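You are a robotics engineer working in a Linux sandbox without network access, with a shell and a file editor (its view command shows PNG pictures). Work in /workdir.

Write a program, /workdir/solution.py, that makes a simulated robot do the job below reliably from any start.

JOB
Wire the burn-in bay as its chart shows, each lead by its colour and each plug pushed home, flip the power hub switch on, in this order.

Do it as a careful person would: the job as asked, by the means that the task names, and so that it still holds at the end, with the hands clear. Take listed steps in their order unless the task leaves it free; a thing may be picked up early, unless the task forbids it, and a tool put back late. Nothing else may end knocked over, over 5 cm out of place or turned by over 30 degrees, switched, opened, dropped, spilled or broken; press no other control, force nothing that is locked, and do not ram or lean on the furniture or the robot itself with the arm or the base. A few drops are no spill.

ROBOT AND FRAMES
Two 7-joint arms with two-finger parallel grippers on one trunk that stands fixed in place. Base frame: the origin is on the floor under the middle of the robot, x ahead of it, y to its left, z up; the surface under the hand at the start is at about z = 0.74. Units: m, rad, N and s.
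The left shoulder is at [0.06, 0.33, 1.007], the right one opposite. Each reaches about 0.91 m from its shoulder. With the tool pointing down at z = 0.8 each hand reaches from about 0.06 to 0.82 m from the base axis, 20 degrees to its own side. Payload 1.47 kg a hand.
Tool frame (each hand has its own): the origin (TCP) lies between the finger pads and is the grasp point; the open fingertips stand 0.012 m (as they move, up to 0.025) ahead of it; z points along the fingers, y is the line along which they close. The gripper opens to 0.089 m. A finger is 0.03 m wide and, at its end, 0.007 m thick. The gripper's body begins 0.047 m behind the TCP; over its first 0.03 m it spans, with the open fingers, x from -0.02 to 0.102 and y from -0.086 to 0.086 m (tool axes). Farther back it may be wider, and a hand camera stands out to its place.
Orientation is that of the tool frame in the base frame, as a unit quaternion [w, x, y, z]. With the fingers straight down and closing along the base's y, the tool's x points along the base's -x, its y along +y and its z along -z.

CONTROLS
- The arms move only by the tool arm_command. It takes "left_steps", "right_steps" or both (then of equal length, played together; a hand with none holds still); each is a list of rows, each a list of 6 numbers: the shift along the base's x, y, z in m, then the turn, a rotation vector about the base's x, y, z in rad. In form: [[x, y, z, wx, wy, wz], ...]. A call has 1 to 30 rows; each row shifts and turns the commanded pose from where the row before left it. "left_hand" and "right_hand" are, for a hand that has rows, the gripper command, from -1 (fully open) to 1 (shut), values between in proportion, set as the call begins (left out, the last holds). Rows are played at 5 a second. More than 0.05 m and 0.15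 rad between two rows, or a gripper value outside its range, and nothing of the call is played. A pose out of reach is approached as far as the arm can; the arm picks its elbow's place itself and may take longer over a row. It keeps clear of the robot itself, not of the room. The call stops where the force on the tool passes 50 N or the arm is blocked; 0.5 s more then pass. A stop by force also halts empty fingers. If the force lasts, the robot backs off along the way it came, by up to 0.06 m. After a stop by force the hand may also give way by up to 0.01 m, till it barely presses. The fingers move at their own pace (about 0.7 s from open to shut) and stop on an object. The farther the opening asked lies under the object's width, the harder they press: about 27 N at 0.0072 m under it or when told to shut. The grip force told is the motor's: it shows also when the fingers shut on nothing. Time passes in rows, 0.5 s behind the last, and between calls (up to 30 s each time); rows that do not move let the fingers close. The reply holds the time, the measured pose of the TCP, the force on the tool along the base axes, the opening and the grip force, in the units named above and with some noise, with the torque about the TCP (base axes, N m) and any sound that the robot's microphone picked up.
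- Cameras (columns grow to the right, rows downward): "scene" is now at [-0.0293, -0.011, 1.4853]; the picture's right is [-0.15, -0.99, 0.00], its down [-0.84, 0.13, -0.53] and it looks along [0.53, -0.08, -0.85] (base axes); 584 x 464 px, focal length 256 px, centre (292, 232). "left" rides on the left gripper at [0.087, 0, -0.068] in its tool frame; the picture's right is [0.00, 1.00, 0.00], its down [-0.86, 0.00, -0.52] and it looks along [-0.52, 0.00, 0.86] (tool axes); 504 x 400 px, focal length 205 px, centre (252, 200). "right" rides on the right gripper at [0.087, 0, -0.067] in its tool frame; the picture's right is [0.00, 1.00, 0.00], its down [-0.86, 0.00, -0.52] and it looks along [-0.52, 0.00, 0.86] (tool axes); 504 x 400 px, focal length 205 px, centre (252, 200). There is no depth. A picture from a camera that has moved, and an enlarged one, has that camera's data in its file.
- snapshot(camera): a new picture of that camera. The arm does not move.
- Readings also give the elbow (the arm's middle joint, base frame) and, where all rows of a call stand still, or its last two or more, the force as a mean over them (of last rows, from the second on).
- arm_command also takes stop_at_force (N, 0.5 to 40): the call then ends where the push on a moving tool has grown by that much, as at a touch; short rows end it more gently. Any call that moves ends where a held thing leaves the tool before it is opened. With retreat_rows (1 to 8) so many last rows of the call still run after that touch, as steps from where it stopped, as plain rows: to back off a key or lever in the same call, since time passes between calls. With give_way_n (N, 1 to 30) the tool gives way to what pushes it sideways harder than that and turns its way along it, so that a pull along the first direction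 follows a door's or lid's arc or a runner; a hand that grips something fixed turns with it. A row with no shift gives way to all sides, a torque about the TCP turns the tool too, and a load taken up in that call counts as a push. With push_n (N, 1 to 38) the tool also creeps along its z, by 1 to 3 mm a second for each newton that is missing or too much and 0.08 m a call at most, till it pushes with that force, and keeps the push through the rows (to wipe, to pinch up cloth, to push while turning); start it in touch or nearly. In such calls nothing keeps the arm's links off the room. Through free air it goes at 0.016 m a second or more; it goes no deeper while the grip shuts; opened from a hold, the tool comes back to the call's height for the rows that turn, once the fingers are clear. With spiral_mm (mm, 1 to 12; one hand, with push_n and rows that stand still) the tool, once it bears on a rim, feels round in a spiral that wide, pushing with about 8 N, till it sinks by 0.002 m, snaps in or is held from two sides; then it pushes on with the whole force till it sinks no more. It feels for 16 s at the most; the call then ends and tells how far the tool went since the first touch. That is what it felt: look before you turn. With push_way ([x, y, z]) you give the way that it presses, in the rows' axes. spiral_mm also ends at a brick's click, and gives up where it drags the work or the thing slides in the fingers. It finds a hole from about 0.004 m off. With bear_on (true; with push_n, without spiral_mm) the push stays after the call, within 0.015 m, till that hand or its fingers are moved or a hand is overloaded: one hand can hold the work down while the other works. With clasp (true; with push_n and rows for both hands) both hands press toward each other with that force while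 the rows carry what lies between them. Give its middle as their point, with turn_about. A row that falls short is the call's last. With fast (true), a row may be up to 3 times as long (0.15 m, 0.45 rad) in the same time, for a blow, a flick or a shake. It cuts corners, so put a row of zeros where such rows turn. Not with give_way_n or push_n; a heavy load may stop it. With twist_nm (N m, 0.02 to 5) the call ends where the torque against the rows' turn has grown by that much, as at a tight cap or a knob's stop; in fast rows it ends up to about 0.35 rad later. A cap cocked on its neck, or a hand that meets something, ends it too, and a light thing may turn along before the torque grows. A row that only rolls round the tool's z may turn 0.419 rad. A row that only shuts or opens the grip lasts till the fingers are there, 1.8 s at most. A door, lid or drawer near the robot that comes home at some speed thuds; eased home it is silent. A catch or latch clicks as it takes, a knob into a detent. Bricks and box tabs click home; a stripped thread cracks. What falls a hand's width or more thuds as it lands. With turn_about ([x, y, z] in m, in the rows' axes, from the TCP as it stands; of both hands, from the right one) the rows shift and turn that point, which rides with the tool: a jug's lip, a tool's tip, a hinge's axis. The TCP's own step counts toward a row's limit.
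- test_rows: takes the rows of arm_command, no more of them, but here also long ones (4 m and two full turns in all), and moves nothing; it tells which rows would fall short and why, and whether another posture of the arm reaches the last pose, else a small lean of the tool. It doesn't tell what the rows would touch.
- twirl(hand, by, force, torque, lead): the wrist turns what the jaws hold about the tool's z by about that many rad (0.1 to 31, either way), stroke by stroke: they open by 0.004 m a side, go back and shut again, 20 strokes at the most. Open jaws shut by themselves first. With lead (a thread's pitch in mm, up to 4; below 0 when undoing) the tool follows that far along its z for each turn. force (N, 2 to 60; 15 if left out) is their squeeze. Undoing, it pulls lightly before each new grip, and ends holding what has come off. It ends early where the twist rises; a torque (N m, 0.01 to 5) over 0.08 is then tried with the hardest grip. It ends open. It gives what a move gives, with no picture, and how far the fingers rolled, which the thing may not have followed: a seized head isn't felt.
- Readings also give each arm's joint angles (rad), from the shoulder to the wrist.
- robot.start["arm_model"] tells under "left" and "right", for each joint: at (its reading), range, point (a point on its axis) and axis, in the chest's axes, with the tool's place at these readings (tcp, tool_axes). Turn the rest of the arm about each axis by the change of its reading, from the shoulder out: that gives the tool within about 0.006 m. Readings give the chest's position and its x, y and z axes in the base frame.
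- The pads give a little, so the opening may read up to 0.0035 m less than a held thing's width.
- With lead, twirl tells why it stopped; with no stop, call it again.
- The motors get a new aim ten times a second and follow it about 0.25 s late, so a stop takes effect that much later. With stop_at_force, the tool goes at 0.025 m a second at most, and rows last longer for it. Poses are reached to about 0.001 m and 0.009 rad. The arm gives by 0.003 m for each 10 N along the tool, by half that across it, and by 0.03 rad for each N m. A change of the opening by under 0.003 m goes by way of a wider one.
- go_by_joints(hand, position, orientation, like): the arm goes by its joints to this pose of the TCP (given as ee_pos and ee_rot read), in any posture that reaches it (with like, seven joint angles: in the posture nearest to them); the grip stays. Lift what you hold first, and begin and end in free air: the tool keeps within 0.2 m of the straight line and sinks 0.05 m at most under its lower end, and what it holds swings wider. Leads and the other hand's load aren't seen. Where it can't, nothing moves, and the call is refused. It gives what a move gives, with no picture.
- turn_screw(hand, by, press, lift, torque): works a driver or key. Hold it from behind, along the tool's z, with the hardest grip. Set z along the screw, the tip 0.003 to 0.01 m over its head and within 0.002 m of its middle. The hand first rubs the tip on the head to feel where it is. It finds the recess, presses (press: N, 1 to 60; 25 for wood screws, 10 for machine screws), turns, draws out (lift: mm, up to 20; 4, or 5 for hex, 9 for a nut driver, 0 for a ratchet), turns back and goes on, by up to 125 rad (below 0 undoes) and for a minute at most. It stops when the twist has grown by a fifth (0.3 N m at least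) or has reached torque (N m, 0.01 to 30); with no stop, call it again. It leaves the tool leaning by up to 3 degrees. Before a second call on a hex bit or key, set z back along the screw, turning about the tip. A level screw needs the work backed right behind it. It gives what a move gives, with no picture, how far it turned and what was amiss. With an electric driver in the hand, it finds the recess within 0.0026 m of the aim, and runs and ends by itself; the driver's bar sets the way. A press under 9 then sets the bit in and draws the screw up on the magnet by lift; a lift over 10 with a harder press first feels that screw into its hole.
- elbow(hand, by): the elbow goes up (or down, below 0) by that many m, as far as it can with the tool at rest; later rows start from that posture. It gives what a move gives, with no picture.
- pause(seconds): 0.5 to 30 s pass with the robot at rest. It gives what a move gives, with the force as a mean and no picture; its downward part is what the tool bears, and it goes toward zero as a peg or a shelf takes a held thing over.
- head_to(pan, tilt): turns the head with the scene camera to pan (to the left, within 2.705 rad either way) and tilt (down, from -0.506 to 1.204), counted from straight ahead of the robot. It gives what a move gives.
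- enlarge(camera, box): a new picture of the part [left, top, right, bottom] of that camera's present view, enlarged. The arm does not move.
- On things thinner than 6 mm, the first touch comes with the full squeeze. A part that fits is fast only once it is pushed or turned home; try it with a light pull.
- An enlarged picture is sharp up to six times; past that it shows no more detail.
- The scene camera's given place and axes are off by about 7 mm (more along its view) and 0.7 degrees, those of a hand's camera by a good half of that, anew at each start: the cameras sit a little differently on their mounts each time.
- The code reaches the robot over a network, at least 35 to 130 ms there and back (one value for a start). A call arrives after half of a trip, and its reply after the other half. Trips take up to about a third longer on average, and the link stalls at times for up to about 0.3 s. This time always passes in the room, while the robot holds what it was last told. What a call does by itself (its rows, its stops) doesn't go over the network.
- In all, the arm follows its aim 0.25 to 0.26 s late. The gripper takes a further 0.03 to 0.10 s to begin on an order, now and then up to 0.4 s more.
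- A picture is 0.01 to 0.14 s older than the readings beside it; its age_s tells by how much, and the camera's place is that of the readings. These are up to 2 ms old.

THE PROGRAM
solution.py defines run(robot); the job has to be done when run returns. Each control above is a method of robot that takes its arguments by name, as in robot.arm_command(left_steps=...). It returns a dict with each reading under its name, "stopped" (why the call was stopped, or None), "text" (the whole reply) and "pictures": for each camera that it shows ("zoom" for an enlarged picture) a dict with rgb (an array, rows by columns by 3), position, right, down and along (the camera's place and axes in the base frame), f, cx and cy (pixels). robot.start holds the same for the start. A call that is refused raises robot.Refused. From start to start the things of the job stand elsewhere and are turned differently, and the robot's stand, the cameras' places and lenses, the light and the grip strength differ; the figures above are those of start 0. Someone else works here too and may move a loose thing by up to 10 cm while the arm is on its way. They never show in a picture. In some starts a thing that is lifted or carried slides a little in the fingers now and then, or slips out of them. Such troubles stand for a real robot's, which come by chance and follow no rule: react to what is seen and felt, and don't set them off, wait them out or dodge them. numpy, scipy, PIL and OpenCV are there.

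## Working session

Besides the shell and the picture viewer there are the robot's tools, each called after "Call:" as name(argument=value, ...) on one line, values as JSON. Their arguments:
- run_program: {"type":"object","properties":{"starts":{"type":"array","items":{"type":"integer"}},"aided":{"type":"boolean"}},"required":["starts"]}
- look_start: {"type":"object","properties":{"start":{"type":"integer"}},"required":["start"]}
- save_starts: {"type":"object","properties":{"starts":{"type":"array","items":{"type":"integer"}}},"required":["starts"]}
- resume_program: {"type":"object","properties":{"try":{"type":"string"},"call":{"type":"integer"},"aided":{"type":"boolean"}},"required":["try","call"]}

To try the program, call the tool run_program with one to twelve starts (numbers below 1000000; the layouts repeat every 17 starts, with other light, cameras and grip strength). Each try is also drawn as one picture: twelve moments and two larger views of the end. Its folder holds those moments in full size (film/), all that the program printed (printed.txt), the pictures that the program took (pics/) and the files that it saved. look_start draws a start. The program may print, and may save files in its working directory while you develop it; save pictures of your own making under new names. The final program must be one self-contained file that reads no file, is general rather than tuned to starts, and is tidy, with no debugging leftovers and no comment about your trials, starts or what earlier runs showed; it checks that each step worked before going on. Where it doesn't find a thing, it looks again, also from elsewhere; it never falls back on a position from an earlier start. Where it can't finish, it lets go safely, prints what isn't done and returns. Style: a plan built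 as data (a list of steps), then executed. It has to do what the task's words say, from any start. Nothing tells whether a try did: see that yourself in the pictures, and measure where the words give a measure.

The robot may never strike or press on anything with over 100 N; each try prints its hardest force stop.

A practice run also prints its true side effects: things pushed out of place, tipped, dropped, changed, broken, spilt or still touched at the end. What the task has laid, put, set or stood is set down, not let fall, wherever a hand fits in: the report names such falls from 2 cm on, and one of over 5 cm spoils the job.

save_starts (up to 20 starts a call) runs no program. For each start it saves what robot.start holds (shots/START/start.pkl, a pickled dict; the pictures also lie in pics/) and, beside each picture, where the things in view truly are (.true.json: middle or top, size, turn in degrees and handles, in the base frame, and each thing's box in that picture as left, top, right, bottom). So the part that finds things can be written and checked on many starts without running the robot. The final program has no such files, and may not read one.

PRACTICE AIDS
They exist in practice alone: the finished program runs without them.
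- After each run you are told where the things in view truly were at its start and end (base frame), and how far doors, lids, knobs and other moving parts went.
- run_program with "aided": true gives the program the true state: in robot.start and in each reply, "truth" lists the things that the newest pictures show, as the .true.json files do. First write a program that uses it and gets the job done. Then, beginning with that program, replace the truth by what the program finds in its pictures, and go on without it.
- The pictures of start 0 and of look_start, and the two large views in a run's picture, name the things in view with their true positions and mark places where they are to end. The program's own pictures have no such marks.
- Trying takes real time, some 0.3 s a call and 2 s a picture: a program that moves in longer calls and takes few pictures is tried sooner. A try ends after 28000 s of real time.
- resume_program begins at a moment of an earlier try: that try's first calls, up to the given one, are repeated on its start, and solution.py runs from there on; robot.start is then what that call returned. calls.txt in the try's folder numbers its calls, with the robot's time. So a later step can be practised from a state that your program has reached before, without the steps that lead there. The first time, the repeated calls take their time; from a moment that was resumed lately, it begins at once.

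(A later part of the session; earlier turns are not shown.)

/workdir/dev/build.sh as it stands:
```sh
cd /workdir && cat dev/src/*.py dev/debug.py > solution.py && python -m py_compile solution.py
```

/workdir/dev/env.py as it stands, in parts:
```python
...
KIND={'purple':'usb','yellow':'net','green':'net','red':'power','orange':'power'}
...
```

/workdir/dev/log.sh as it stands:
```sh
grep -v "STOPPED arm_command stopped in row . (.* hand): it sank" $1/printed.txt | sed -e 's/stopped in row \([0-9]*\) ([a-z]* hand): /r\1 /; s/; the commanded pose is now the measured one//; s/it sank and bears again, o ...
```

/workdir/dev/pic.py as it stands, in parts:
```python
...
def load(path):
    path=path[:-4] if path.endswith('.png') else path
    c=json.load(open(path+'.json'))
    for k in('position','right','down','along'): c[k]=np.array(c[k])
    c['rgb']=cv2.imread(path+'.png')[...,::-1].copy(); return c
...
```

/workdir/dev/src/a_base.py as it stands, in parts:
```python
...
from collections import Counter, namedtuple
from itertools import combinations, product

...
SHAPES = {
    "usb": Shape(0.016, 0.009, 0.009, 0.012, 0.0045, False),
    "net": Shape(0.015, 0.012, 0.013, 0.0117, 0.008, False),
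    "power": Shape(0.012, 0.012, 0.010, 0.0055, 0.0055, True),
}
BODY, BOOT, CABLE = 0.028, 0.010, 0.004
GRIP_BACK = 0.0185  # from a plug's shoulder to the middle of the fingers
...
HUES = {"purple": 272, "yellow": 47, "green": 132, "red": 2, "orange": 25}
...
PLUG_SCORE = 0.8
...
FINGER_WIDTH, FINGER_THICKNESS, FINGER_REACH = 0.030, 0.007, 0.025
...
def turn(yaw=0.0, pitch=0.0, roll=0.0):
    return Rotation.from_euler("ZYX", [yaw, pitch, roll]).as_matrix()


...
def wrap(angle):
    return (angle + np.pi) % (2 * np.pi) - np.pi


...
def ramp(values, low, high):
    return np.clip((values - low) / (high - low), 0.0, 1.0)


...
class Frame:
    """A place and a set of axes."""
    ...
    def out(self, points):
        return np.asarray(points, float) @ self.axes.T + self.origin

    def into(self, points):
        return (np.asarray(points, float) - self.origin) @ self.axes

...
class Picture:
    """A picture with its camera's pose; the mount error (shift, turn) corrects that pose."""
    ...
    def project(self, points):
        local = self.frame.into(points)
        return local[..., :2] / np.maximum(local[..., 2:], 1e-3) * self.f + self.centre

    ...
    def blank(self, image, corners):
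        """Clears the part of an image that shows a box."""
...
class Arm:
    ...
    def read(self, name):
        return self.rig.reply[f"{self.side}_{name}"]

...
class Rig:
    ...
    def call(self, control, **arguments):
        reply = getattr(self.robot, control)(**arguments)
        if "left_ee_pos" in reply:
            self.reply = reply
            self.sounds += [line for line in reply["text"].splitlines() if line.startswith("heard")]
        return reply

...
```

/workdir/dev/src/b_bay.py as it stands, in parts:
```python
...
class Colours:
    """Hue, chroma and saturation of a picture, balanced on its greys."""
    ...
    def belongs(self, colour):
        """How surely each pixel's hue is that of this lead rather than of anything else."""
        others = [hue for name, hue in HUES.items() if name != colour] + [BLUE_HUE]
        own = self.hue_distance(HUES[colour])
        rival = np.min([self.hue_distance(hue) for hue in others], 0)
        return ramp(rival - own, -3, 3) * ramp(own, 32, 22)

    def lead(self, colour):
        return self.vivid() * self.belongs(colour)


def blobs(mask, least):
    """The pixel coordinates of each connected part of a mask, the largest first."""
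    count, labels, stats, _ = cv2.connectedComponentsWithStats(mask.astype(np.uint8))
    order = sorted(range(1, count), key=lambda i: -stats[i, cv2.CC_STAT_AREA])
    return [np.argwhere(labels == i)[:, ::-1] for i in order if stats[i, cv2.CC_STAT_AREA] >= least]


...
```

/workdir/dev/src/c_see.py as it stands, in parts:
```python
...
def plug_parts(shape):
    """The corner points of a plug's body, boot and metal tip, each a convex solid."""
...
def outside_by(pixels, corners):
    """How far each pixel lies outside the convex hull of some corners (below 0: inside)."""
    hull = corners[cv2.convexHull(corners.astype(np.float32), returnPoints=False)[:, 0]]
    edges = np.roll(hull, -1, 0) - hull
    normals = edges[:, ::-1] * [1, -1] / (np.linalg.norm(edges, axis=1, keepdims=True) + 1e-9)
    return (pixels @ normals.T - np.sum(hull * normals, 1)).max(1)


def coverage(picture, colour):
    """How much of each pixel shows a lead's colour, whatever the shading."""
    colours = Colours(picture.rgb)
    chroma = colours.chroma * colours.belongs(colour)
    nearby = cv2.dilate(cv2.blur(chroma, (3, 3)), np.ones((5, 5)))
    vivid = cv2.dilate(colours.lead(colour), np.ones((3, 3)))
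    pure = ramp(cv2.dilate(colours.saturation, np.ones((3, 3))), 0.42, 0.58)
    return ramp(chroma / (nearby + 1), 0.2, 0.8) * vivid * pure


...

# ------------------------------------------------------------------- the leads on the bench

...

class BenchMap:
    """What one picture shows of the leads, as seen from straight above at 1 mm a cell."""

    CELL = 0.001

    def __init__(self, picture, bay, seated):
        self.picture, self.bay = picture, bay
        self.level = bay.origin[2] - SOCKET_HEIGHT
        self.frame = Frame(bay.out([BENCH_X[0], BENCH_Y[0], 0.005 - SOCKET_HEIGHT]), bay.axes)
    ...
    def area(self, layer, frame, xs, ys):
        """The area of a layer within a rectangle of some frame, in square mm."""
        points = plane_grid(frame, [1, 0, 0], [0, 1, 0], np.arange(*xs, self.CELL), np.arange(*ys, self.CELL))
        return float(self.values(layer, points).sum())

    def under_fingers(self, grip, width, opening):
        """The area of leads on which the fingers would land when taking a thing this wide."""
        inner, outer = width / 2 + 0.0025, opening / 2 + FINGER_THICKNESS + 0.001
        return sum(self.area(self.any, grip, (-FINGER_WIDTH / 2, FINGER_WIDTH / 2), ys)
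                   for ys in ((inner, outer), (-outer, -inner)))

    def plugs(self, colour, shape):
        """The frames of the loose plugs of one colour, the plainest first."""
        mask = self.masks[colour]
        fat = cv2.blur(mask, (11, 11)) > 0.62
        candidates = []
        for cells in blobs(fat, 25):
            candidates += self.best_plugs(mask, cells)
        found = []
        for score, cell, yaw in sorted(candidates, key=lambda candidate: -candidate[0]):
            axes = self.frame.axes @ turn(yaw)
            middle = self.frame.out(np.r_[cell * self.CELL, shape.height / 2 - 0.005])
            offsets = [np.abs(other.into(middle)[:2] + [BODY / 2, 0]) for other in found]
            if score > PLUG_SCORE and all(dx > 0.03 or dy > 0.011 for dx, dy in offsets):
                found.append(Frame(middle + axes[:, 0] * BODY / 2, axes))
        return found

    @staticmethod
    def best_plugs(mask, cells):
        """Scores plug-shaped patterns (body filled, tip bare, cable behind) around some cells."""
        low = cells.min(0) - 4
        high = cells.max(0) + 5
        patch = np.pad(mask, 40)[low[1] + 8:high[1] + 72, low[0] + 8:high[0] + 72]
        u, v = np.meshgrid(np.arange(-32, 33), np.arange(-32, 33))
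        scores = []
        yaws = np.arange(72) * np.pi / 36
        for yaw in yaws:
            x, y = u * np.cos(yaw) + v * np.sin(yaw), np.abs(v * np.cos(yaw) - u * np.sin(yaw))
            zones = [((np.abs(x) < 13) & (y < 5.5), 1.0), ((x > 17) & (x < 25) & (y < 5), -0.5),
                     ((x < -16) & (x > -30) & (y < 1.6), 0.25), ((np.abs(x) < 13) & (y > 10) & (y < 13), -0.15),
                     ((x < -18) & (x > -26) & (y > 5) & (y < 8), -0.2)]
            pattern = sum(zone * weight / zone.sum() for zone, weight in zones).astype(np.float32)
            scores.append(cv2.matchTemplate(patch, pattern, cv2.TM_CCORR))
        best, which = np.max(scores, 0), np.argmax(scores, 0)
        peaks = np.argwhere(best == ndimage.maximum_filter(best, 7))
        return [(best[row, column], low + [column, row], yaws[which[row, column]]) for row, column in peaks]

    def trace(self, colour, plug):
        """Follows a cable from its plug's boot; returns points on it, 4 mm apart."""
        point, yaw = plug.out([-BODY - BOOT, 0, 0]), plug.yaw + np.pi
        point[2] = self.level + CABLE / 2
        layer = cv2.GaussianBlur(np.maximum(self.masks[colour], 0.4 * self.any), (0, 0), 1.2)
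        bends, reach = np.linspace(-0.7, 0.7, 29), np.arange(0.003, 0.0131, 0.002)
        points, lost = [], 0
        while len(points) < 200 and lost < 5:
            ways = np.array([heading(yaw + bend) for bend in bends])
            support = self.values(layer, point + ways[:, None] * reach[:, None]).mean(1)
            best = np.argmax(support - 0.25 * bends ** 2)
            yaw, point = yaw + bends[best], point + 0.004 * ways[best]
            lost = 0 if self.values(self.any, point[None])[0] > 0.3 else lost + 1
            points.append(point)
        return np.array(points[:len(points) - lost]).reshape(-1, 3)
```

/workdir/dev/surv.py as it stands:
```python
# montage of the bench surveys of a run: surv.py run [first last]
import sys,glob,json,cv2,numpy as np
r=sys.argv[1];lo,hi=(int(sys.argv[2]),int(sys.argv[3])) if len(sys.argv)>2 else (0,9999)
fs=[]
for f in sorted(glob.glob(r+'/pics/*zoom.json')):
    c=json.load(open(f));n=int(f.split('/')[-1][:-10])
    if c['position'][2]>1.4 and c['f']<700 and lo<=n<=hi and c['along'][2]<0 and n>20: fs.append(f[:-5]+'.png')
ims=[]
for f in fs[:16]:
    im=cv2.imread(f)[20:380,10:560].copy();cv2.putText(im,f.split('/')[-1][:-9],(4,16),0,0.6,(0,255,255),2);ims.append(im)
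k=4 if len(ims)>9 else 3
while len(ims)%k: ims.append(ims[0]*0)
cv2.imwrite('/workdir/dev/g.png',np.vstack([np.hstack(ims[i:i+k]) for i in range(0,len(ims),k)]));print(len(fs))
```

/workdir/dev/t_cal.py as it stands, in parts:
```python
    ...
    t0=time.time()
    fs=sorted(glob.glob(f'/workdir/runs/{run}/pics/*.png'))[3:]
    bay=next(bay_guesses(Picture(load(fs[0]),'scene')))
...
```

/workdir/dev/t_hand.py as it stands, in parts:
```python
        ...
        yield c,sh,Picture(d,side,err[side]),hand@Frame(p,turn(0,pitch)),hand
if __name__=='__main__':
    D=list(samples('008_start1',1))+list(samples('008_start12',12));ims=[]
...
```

View /workdir/dev/g.png

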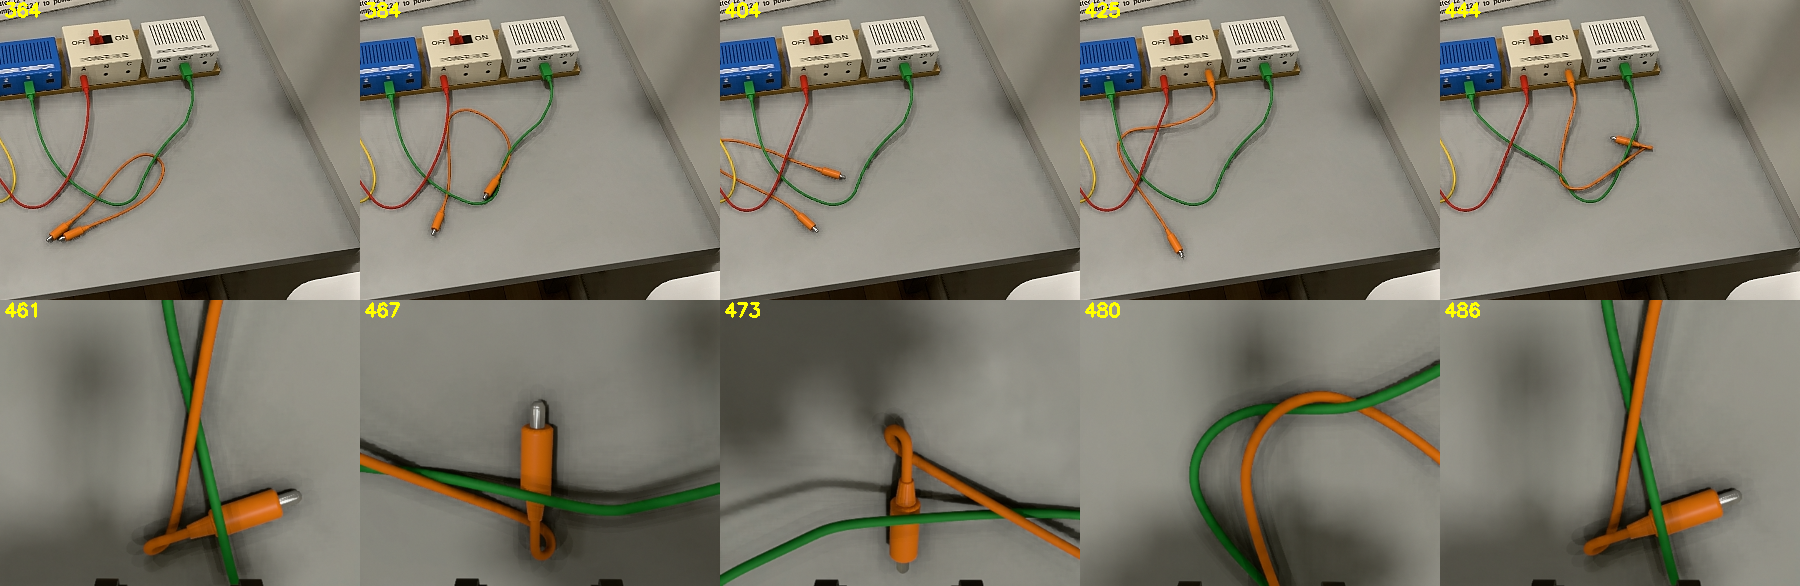

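```bash
cd /workdir
python - <<'E'
import pickle,numpy as np
S=pickle.load(open('/workdir/shots/0/start.pkl','rb'));print(np.round(S['arm_model']['right']['range'],2).tolist())
E
python - <<'E'
p='/workdir/dev/src/c_see.py';s=open(p).read()
old=s[s.index("def coverage("):s.index("# ------------------------------------------------------------------- the leads on the bench")]
new='''def coverage(colours, colour):
    """How much of each pixel shows a lead's colour, whatever the shading."""
    chroma = colours.chroma * colours.belongs(colour)
    nearby = cv2.dilate(cv2.blur(chroma, (3, 3)), np.ones((5, 5)))
    vivid = cv2.dilate(colours.lead(colour), np.ones((3, 3)))
    pure = ramp(cv2.dilate(colours.saturation, np.ones((3, 3))), 0.42, 0.58)
    return ramp(chroma / (nearby + 1), 0.2, 0.8) * vivid * pure


def fit_plug(picture, colour, shape, guess, spreads, hidden=()):
    """Fits the outline of a plug's body to its colour in a picture, from coarse to fine.

    The spreads (x, y, z, yaw, pitch) tell how far it may be from the guessed frame. Returns
    the frame and the share of the outline that the colour fills. Left out are the hidden
    boxes, other leads, the boot, and the metal tip, which mirrors the colour.
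    """
    parts, colours = plug_parts(shape), Colours(picture.rgb)
    cover = coverage(colours, colour)
    spreads, pivot = np.r_[spreads, 0.15], np.array([-GRIP_BACK, 0, 0])
    per_metre = picture.f / picture.frame.into(guess.origin)[2]
    foreign = np.max([colours.lead(other) for other in HUES if other != colour], 0) * (colours.chroma > 50)
    usable = 1 - cv2.dilate(cv2.morphologyEx(foreign, cv2.MORPH_OPEN, np.ones((5, 5))), np.ones((3, 3)))
    for corners in hidden:
        picture.blank(usable, corners)
    tip_in_front = guess.into(picture.frame.origin)[0] > 0

    def frame_at(x):
        axes = turn(x[3], x[4])
        return guess @ Frame(x[:3] + pivot - axes @ pivot, axes)

    def outside(x, pixels, part):
        return outside_by(pixels, picture.project(frame_at(x).out(part * [1, 1 + x[5], 1]))) / per_metre

    x = np.zeros(6)
    for softness in (0.002, 0.001, 0.0005, 0.0003):
        blur = max(0.3, 0.4 * softness * per_metre)
        corners = picture.project(frame_at(x).out(parts[0]))
        margin, stride = 4 * softness * per_metre + 3, max(1, int(blur * 1.5))
        low = np.clip(corners.min(0) - margin, 0, picture.size).astype(int)
        high = np.clip(corners.max(0) + margin, 0, picture.size).astype(int)
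        pixels = np.mgrid[low[0]:high[0]:stride, low[1]:high[1]:stride].reshape(2, -1).T
        body, boot, tip = [outside(x, pixels, part) for part in parts]
        pixels = pixels[(body < 3 * softness + 1 / per_metre) & (boot > 0.0003)
                        & ((tip > 0.0003) | ~tip_in_front) & (usable[pixels[:, 1], pixels[:, 0]] > 0.5)]
        if len(pixels) < 30:
            return guess, 0.0
        values = cv2.GaussianBlur(cover, (0, 0), blur)[pixels[:, 1], pixels[:, 0]]

        def misfit(scaled):
            edge = outside(scaled * spreads, pixels, parts[0]) / np.hypot(0.5 * softness, 1 / per_metre)
            return np.r_[(0.5 - 0.5 * np.tanh(edge) - values) * 40 / np.sqrt(len(pixels)), scaled]

        x = least_squares(misfit, x / spreads + 1e-2, diff_step=1e-3, max_nfev=12, ftol=1e-4).x * spreads
    inside = outside(x, pixels, parts[0]) < -softness
    plain = inside.sum() * stride ** 2 > 0.15 * BODY * shape.width * per_metre ** 2 and x[5] > -0.2
    return frame_at(x), values[inside].mean() if plain else 0.0


'''
s=s.replace(old,new)
old=s[s.index("    def under_fingers("):s.index("    def trace(self")]
new='''    def under_fingers(self, grip, width, opening):
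        """The area of leads on which the fingers would land when taking a thing this wide."""
        inner, outer = max(opening / 2 - 0.001, width / 2 + 0.002), opening / 2 + FINGER_THICKNESS + 0.001
        return sum(self.area(self.any, grip, (-FINGER_WIDTH / 2 - 0.002, FINGER_WIDTH / 2 + 0.002), ys)
                   for ys in ((inner, outer), (-outer, -inner)))

    def others(self, colour):
        return np.max([mask for name, mask in self.masks.items() if name != colour], 0)

    def plugs(self, colour, shape):
        """The score and the frame of what may be loose plugs of one colour, the plainest first."""
        mask = self.masks[colour]
        bridged = cv2.morphologyEx(mask, cv2.MORPH_CLOSE, np.ones((9, 9))) * cv2.dilate(self.others(colour), np.ones((3, 3)))
        mask = np.maximum(mask, bridged)
        candidates = []
        for cells in blobs(cv2.blur(mask, (11, 11)) > 0.62, 25):
            candidates += self.best_plugs(mask, cells)
        found = []
        for score, cell, yaw in sorted(candidates, key=lambda candidate: -candidate[0]):
            axes = self.frame.axes @ turn(yaw)
            middle = self.frame.out(np.r_[cell * self.CELL, shape.height / 2 - 0.005])
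            offsets = [np.abs(other.into(middle)[:2] + [BODY / 2, 0]) for _, other in found]
            if score > PLUG_SCORE and all(dx > 0.03 or dy > 0.009 for dx, dy in offsets):
                found.append((score, Frame(middle + axes[:, 0] * BODY / 2, axes)))
        return found

    @staticmethod
    def best_plugs(mask, cells):
        """Scores plug-shaped patterns (body filled, tip bare, cable behind) around some cells."""
        low = cells.min(0) - 4
        high = cells.max(0) + 5
        patch = np.pad(mask, 40)[low[1] + 8:high[1] + 72, low[0] + 8:high[0] + 72]
        yaws = np.arange(72) * np.pi / 36
        scores = [cv2.matchTemplate(patch, plug_pattern(yaw), cv2.TM_CCORR) for yaw in yaws]
        best, which = np.max(scores, 0), np.argmax(scores, 0)
        peaks = np.argwhere(best == ndimage.maximum_filter(best, 7))
        return [(best[row, column], low + [column, row], yaws[which[row, column]]) for row, column in peaks]

'''
s=s.replace(old,new)
s=s.replace('''class BenchMap:''','''@lru_cache(maxsize=None)
def plug_pattern(yaw):
    """Weights, at 1 mm a cell, for a plug seen from above: body filled, tip bare, cable behind."""
    u, v = np.meshgrid(np.arange(-32, 33), np.arange(-32, 33))
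    x, y = u * np.cos(yaw) + v * np.sin(yaw), np.abs(v * np.cos(yaw) - u * np.sin(yaw))
    zones = [((np.abs(x) < 13) & (y < 5.5), 1.0), ((x > 17) & (x < 25) & (y < 5), -0.5),
             ((x < -16) & (x > -30) & (y < 1.6), 0.25), ((np.abs(x) < 13) & (y > 10) & (y < 13), -0.15),
             ((x < -18) & (x > -26) & (y > 5) & (y < 8), -0.2)]
    return sum(zone * weight / zone.sum() for zone, weight in zones).astype(np.float32)


class BenchMap:''')
s=s.replace('''"""Scores plug-shaped patterns (body filled, tip bare, cable behind) around some cells."""''','''"""The score, cell and yaw of the best matches of a plug around some cells."""''')
open(p,'w').write(s)
p='/workdir/dev/src/a_base.py';s=open(p).read()
s=s.replace("from itertools import","from functools import lru_cache\nfrom itertools import")
open(p,'w').write(s)
E
cat > dev/t_hover.py <<'E'
exec(open('/workdir/dev/env.py').read())
import re
def picmap(run):
    m={};k=0
    for l in open(f'/workdir/runs/{run}/calls.txt'):
        n,_,_,c=l.split()[:4]
        if c in('enlarge','snapshot'): m[int(n)]=int(n)+k+1;k+=1
    return m
for run in ('008_start1','008_start12'):
    log=open(f'/workdir/runs/{run}/printed.txt').read().splitlines();err={};side=None
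    fs=sorted(glob.glob(f'/workdir/runs/{run}/pics/*.json'),key=lambda f:int(f.split('/')[-1].split('_')[0]))[3:]
    calls=[int(l.split()[0]) for l in open(f'/workdir/runs/{run}/calls.txt') if l.split()[3] in('enlarge','snapshot')]
    pm=dict(zip(calls,fs));seated=[]
    for i,l in enumerate(log):
        m=re.match(r'.* sight (\w+) .*\[(.*)\] \[(.*)\]',l)
        if m: err[m[1]]=np.array(m[3].split(),float)/1000;bay=Frame(np.array(m[2].split(),float)/1000,np.eye(3))
        m=re.search(r' (left|right) \d$',l)
        if m: side=m[1]
        m=re.match(r'\[(\d+) .*true (\w+) plug \[(.*?)\] (\S+) (\S+) in hand \[(.*)\]',l)
        if m and ' seen ' in log[i+1] and int(m[1])<450:
            p=Picture(load(pm[int(m[1])][:-5]),side,err[side]);c=m[2];sh=SHAPES[KIND[c]];t=Frame(np.array(m[3].split(),float),turn(np.radians(float(m[4]))))
            t0=time.time();b=BenchMap(p,bay,[]);out=[]
            for sc,g in b.plugs(c,sh):
                f,fill=fit_plug(p,c,sh,g,(0.004,0.004,0.0005,0.15,0.01));out.append(f'{sc:.2f} {(t.into(f.origin)[:2]*1000).round(1)} {np.degrees(wrap(f.yaw-t.yaw)):.0f} fill {fill:.2f} |')
            print(m[1],c,*out,round(time.time()-t0,1))
E
python dev/t_hover.py
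```

```text
[[-3.05, 3.05], [-2.02, 2.06], [-3.05, 3.05], [-0.05, 3.16], [-3.05, 3.05], [-1.66, 3.11], [-3.05, 3.05]]
56 purple 1.25 [  0.1 -39.9] -0 fill 0.99 | 1.24 [0.3 0.3] -0 fill 1.00 | 2.3
76 purple 1.25 [-0.  -0.2] 0 fill 1.00 | 1.2
96 yellow 1.23 [  0.5 -39.6] 0 fill 1.00 | 1.18 [-4.   1.9] 2 fill 0.91 | 0.92 [-58.5   2.2] -180 fill 0.00 | 2.2
115 yellow 1.25 [-0.1  0.7] -0 fill 1.00 | 1.1
135 yellow 1.20 [ 0.8 -2.3] -0 fill 0.94 | 1.1
154 yellow 1.25 [0.6 0.1] 0 fill 1.00 | 1.1
174 green 1.25 [-0.9 39.6] 2 fill 0.98 | 1.25 [-0.  1.] 0 fill 0.99 | 1.3
194 green 1.25 [-0.3  0.2] 0 fill 0.99 | 0.9
214 red 1.25 [-0.1 -0.7] -0 fill 1.00 | 1.25 [-7.6 40.3] -9 fill 0.99 | 1.5
234 orange 1.25 [  3.2 -20.5] 22 fill 1.00 | 1.25 [-0.6 -0.4] -0 fill 1.00 | 1.7
253 red 1.25 [-1.7  0.4] 2 fill 1.00 | 1.0
273 orange 1.18 [ 4.3 10.7] -21 fill 0.99 | 1.16 [-1.6 -0.4] -0 fill 1.00 | 1.4
292 orange 1.25 [-1.4  0.1] -0 fill 1.00 | 1.1
311 orange 1.25 [-1.   0.6] 0 fill 1.00 | 0.9
335 orange 1.19 [ 18.1 -24.6] -54 fill 1.00 | 0.95 [-27.6  -0.4] -179 fill 0.99 | 1.8
403 orange 1.19 [-0.3 -1. ] 0 fill 0.99 | 0.9
448 green 1.21 [-0.1  0.6] 1 fill 0.98 | 1.0
56 purple 1.25 [  0.2 -40.3] 1 fill 0.99 | 1.25 [-0.1 -0.6] 0 fill 0.99 | 1.7
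76 purple 1.25 [0.2 0.6] -0 fill 0.99 | 0.9
96 yellow 1.25 [ 1.1 40. ] 0 fill 0.99 | 1.15 [-1.5  6.4] 18 fill 0.92 | 0.85 [-74.7 -10.6] -156 fill 0.00 | 2.0
115 yellow 1.20 [0.8 1.5] -2 fill 0.93 | 0.95 [-11.3 -71.7] -1 fill 0.92 | 1.7
134 yellow 1.25 [0.9 0.5] -1 fill 0.99 | 1.25 [  0.5 -45.9] -10 fill 0.99 | 1.5
154 yellow 1.25 [0.7 0.4] 0 fill 0.99 | 0.9
174 green 1.25 [ -0.8 -39.4] 1 fill 0.98 | 1.25 [-1.   0.6] 0 fill 0.99 | 1.6
224 green 1.25 [ 0.6 -0.4] -0 fill 0.99 | 1.0
244 red 1.24 [ 0.6 -1. ] -0 fill 1.00 | 1.24 [ 0.7 38.8] -0 fill 1.00 | 1.4
264 red 1.21 [-0.1 -0.5] -0 fill 1.00 | 0.9
302 red 1.21 [-0.3 -0.2] -0 fill 1.00 | 0.8
322 orange 1.21 [16.5 -8.8] 15 fill 1.00 | 1.16 [-0.3 -0.1] -0 fill 1.00 | 1.1
341 orange 1.25 [0.2 0.8] 0 fill 1.00 | 1.0
360 orange 1.25 [0.1 0.4] 0 fill 1.00 | 0.8
380 orange 1.25 [0.5 0.7] 0 fill 1.00 | 0.9
417 orange 1.21 [-1.  -0.4] 1 fill 0.99 | 0.88 [-57.1  -5. ] -167 fill 0.00 | 1.1
439 orange 1.21 [-0.8 -0.5] 1 fill 0.99 | 0.89 [-56.9  -5.1] -167 fill 0.00 | 1.1
```

```bash
cd /workdir && cat > dev/pc.py <<'E'
# pc.py run call... : montage of the pictures taken at these calls
import sys,glob,cv2,numpy as np
def picmap(run):
    fs=sorted(glob.glob(f'{run}/pics/*.png'),key=lambda f:int(f.split('/')[-1].split('_')[0]))[3:]
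    calls=[int(l.split()[0]) for l in open(f'{run}/calls.txt') if l.split()[3] in('enlarge','snapshot')]
    return dict(zip(calls[len(calls)-len(fs):],fs))
if __name__=='__main__':
    ims=[]
    for a in sys.argv[1:]:
        if not a.isdigit(): pm=picmap('/workdir/runs/'+a);continue
        k=max(c for c in pm if c<=int(a));im=cv2.imread(pm[k])
        im=cv2.resize(im,(454,360),interpolation=cv2.INTER_AREA);cv2.putText(im,str(k),(4,18),0,0.6,(0,255,255),2);ims.append(im)
    k=min(4,len(ims))
    while len(ims)%k: ims.append(ims[0]*0)
    cv2.imwrite('/workdir/dev/g.png',np.vstack([np.hstack(ims[i:i+k]) for i in range(0,len(ims),k)]))
E
python dev/pc.py 008_start1 96 135 008_start12 96 115
```

```text
(no output)
```

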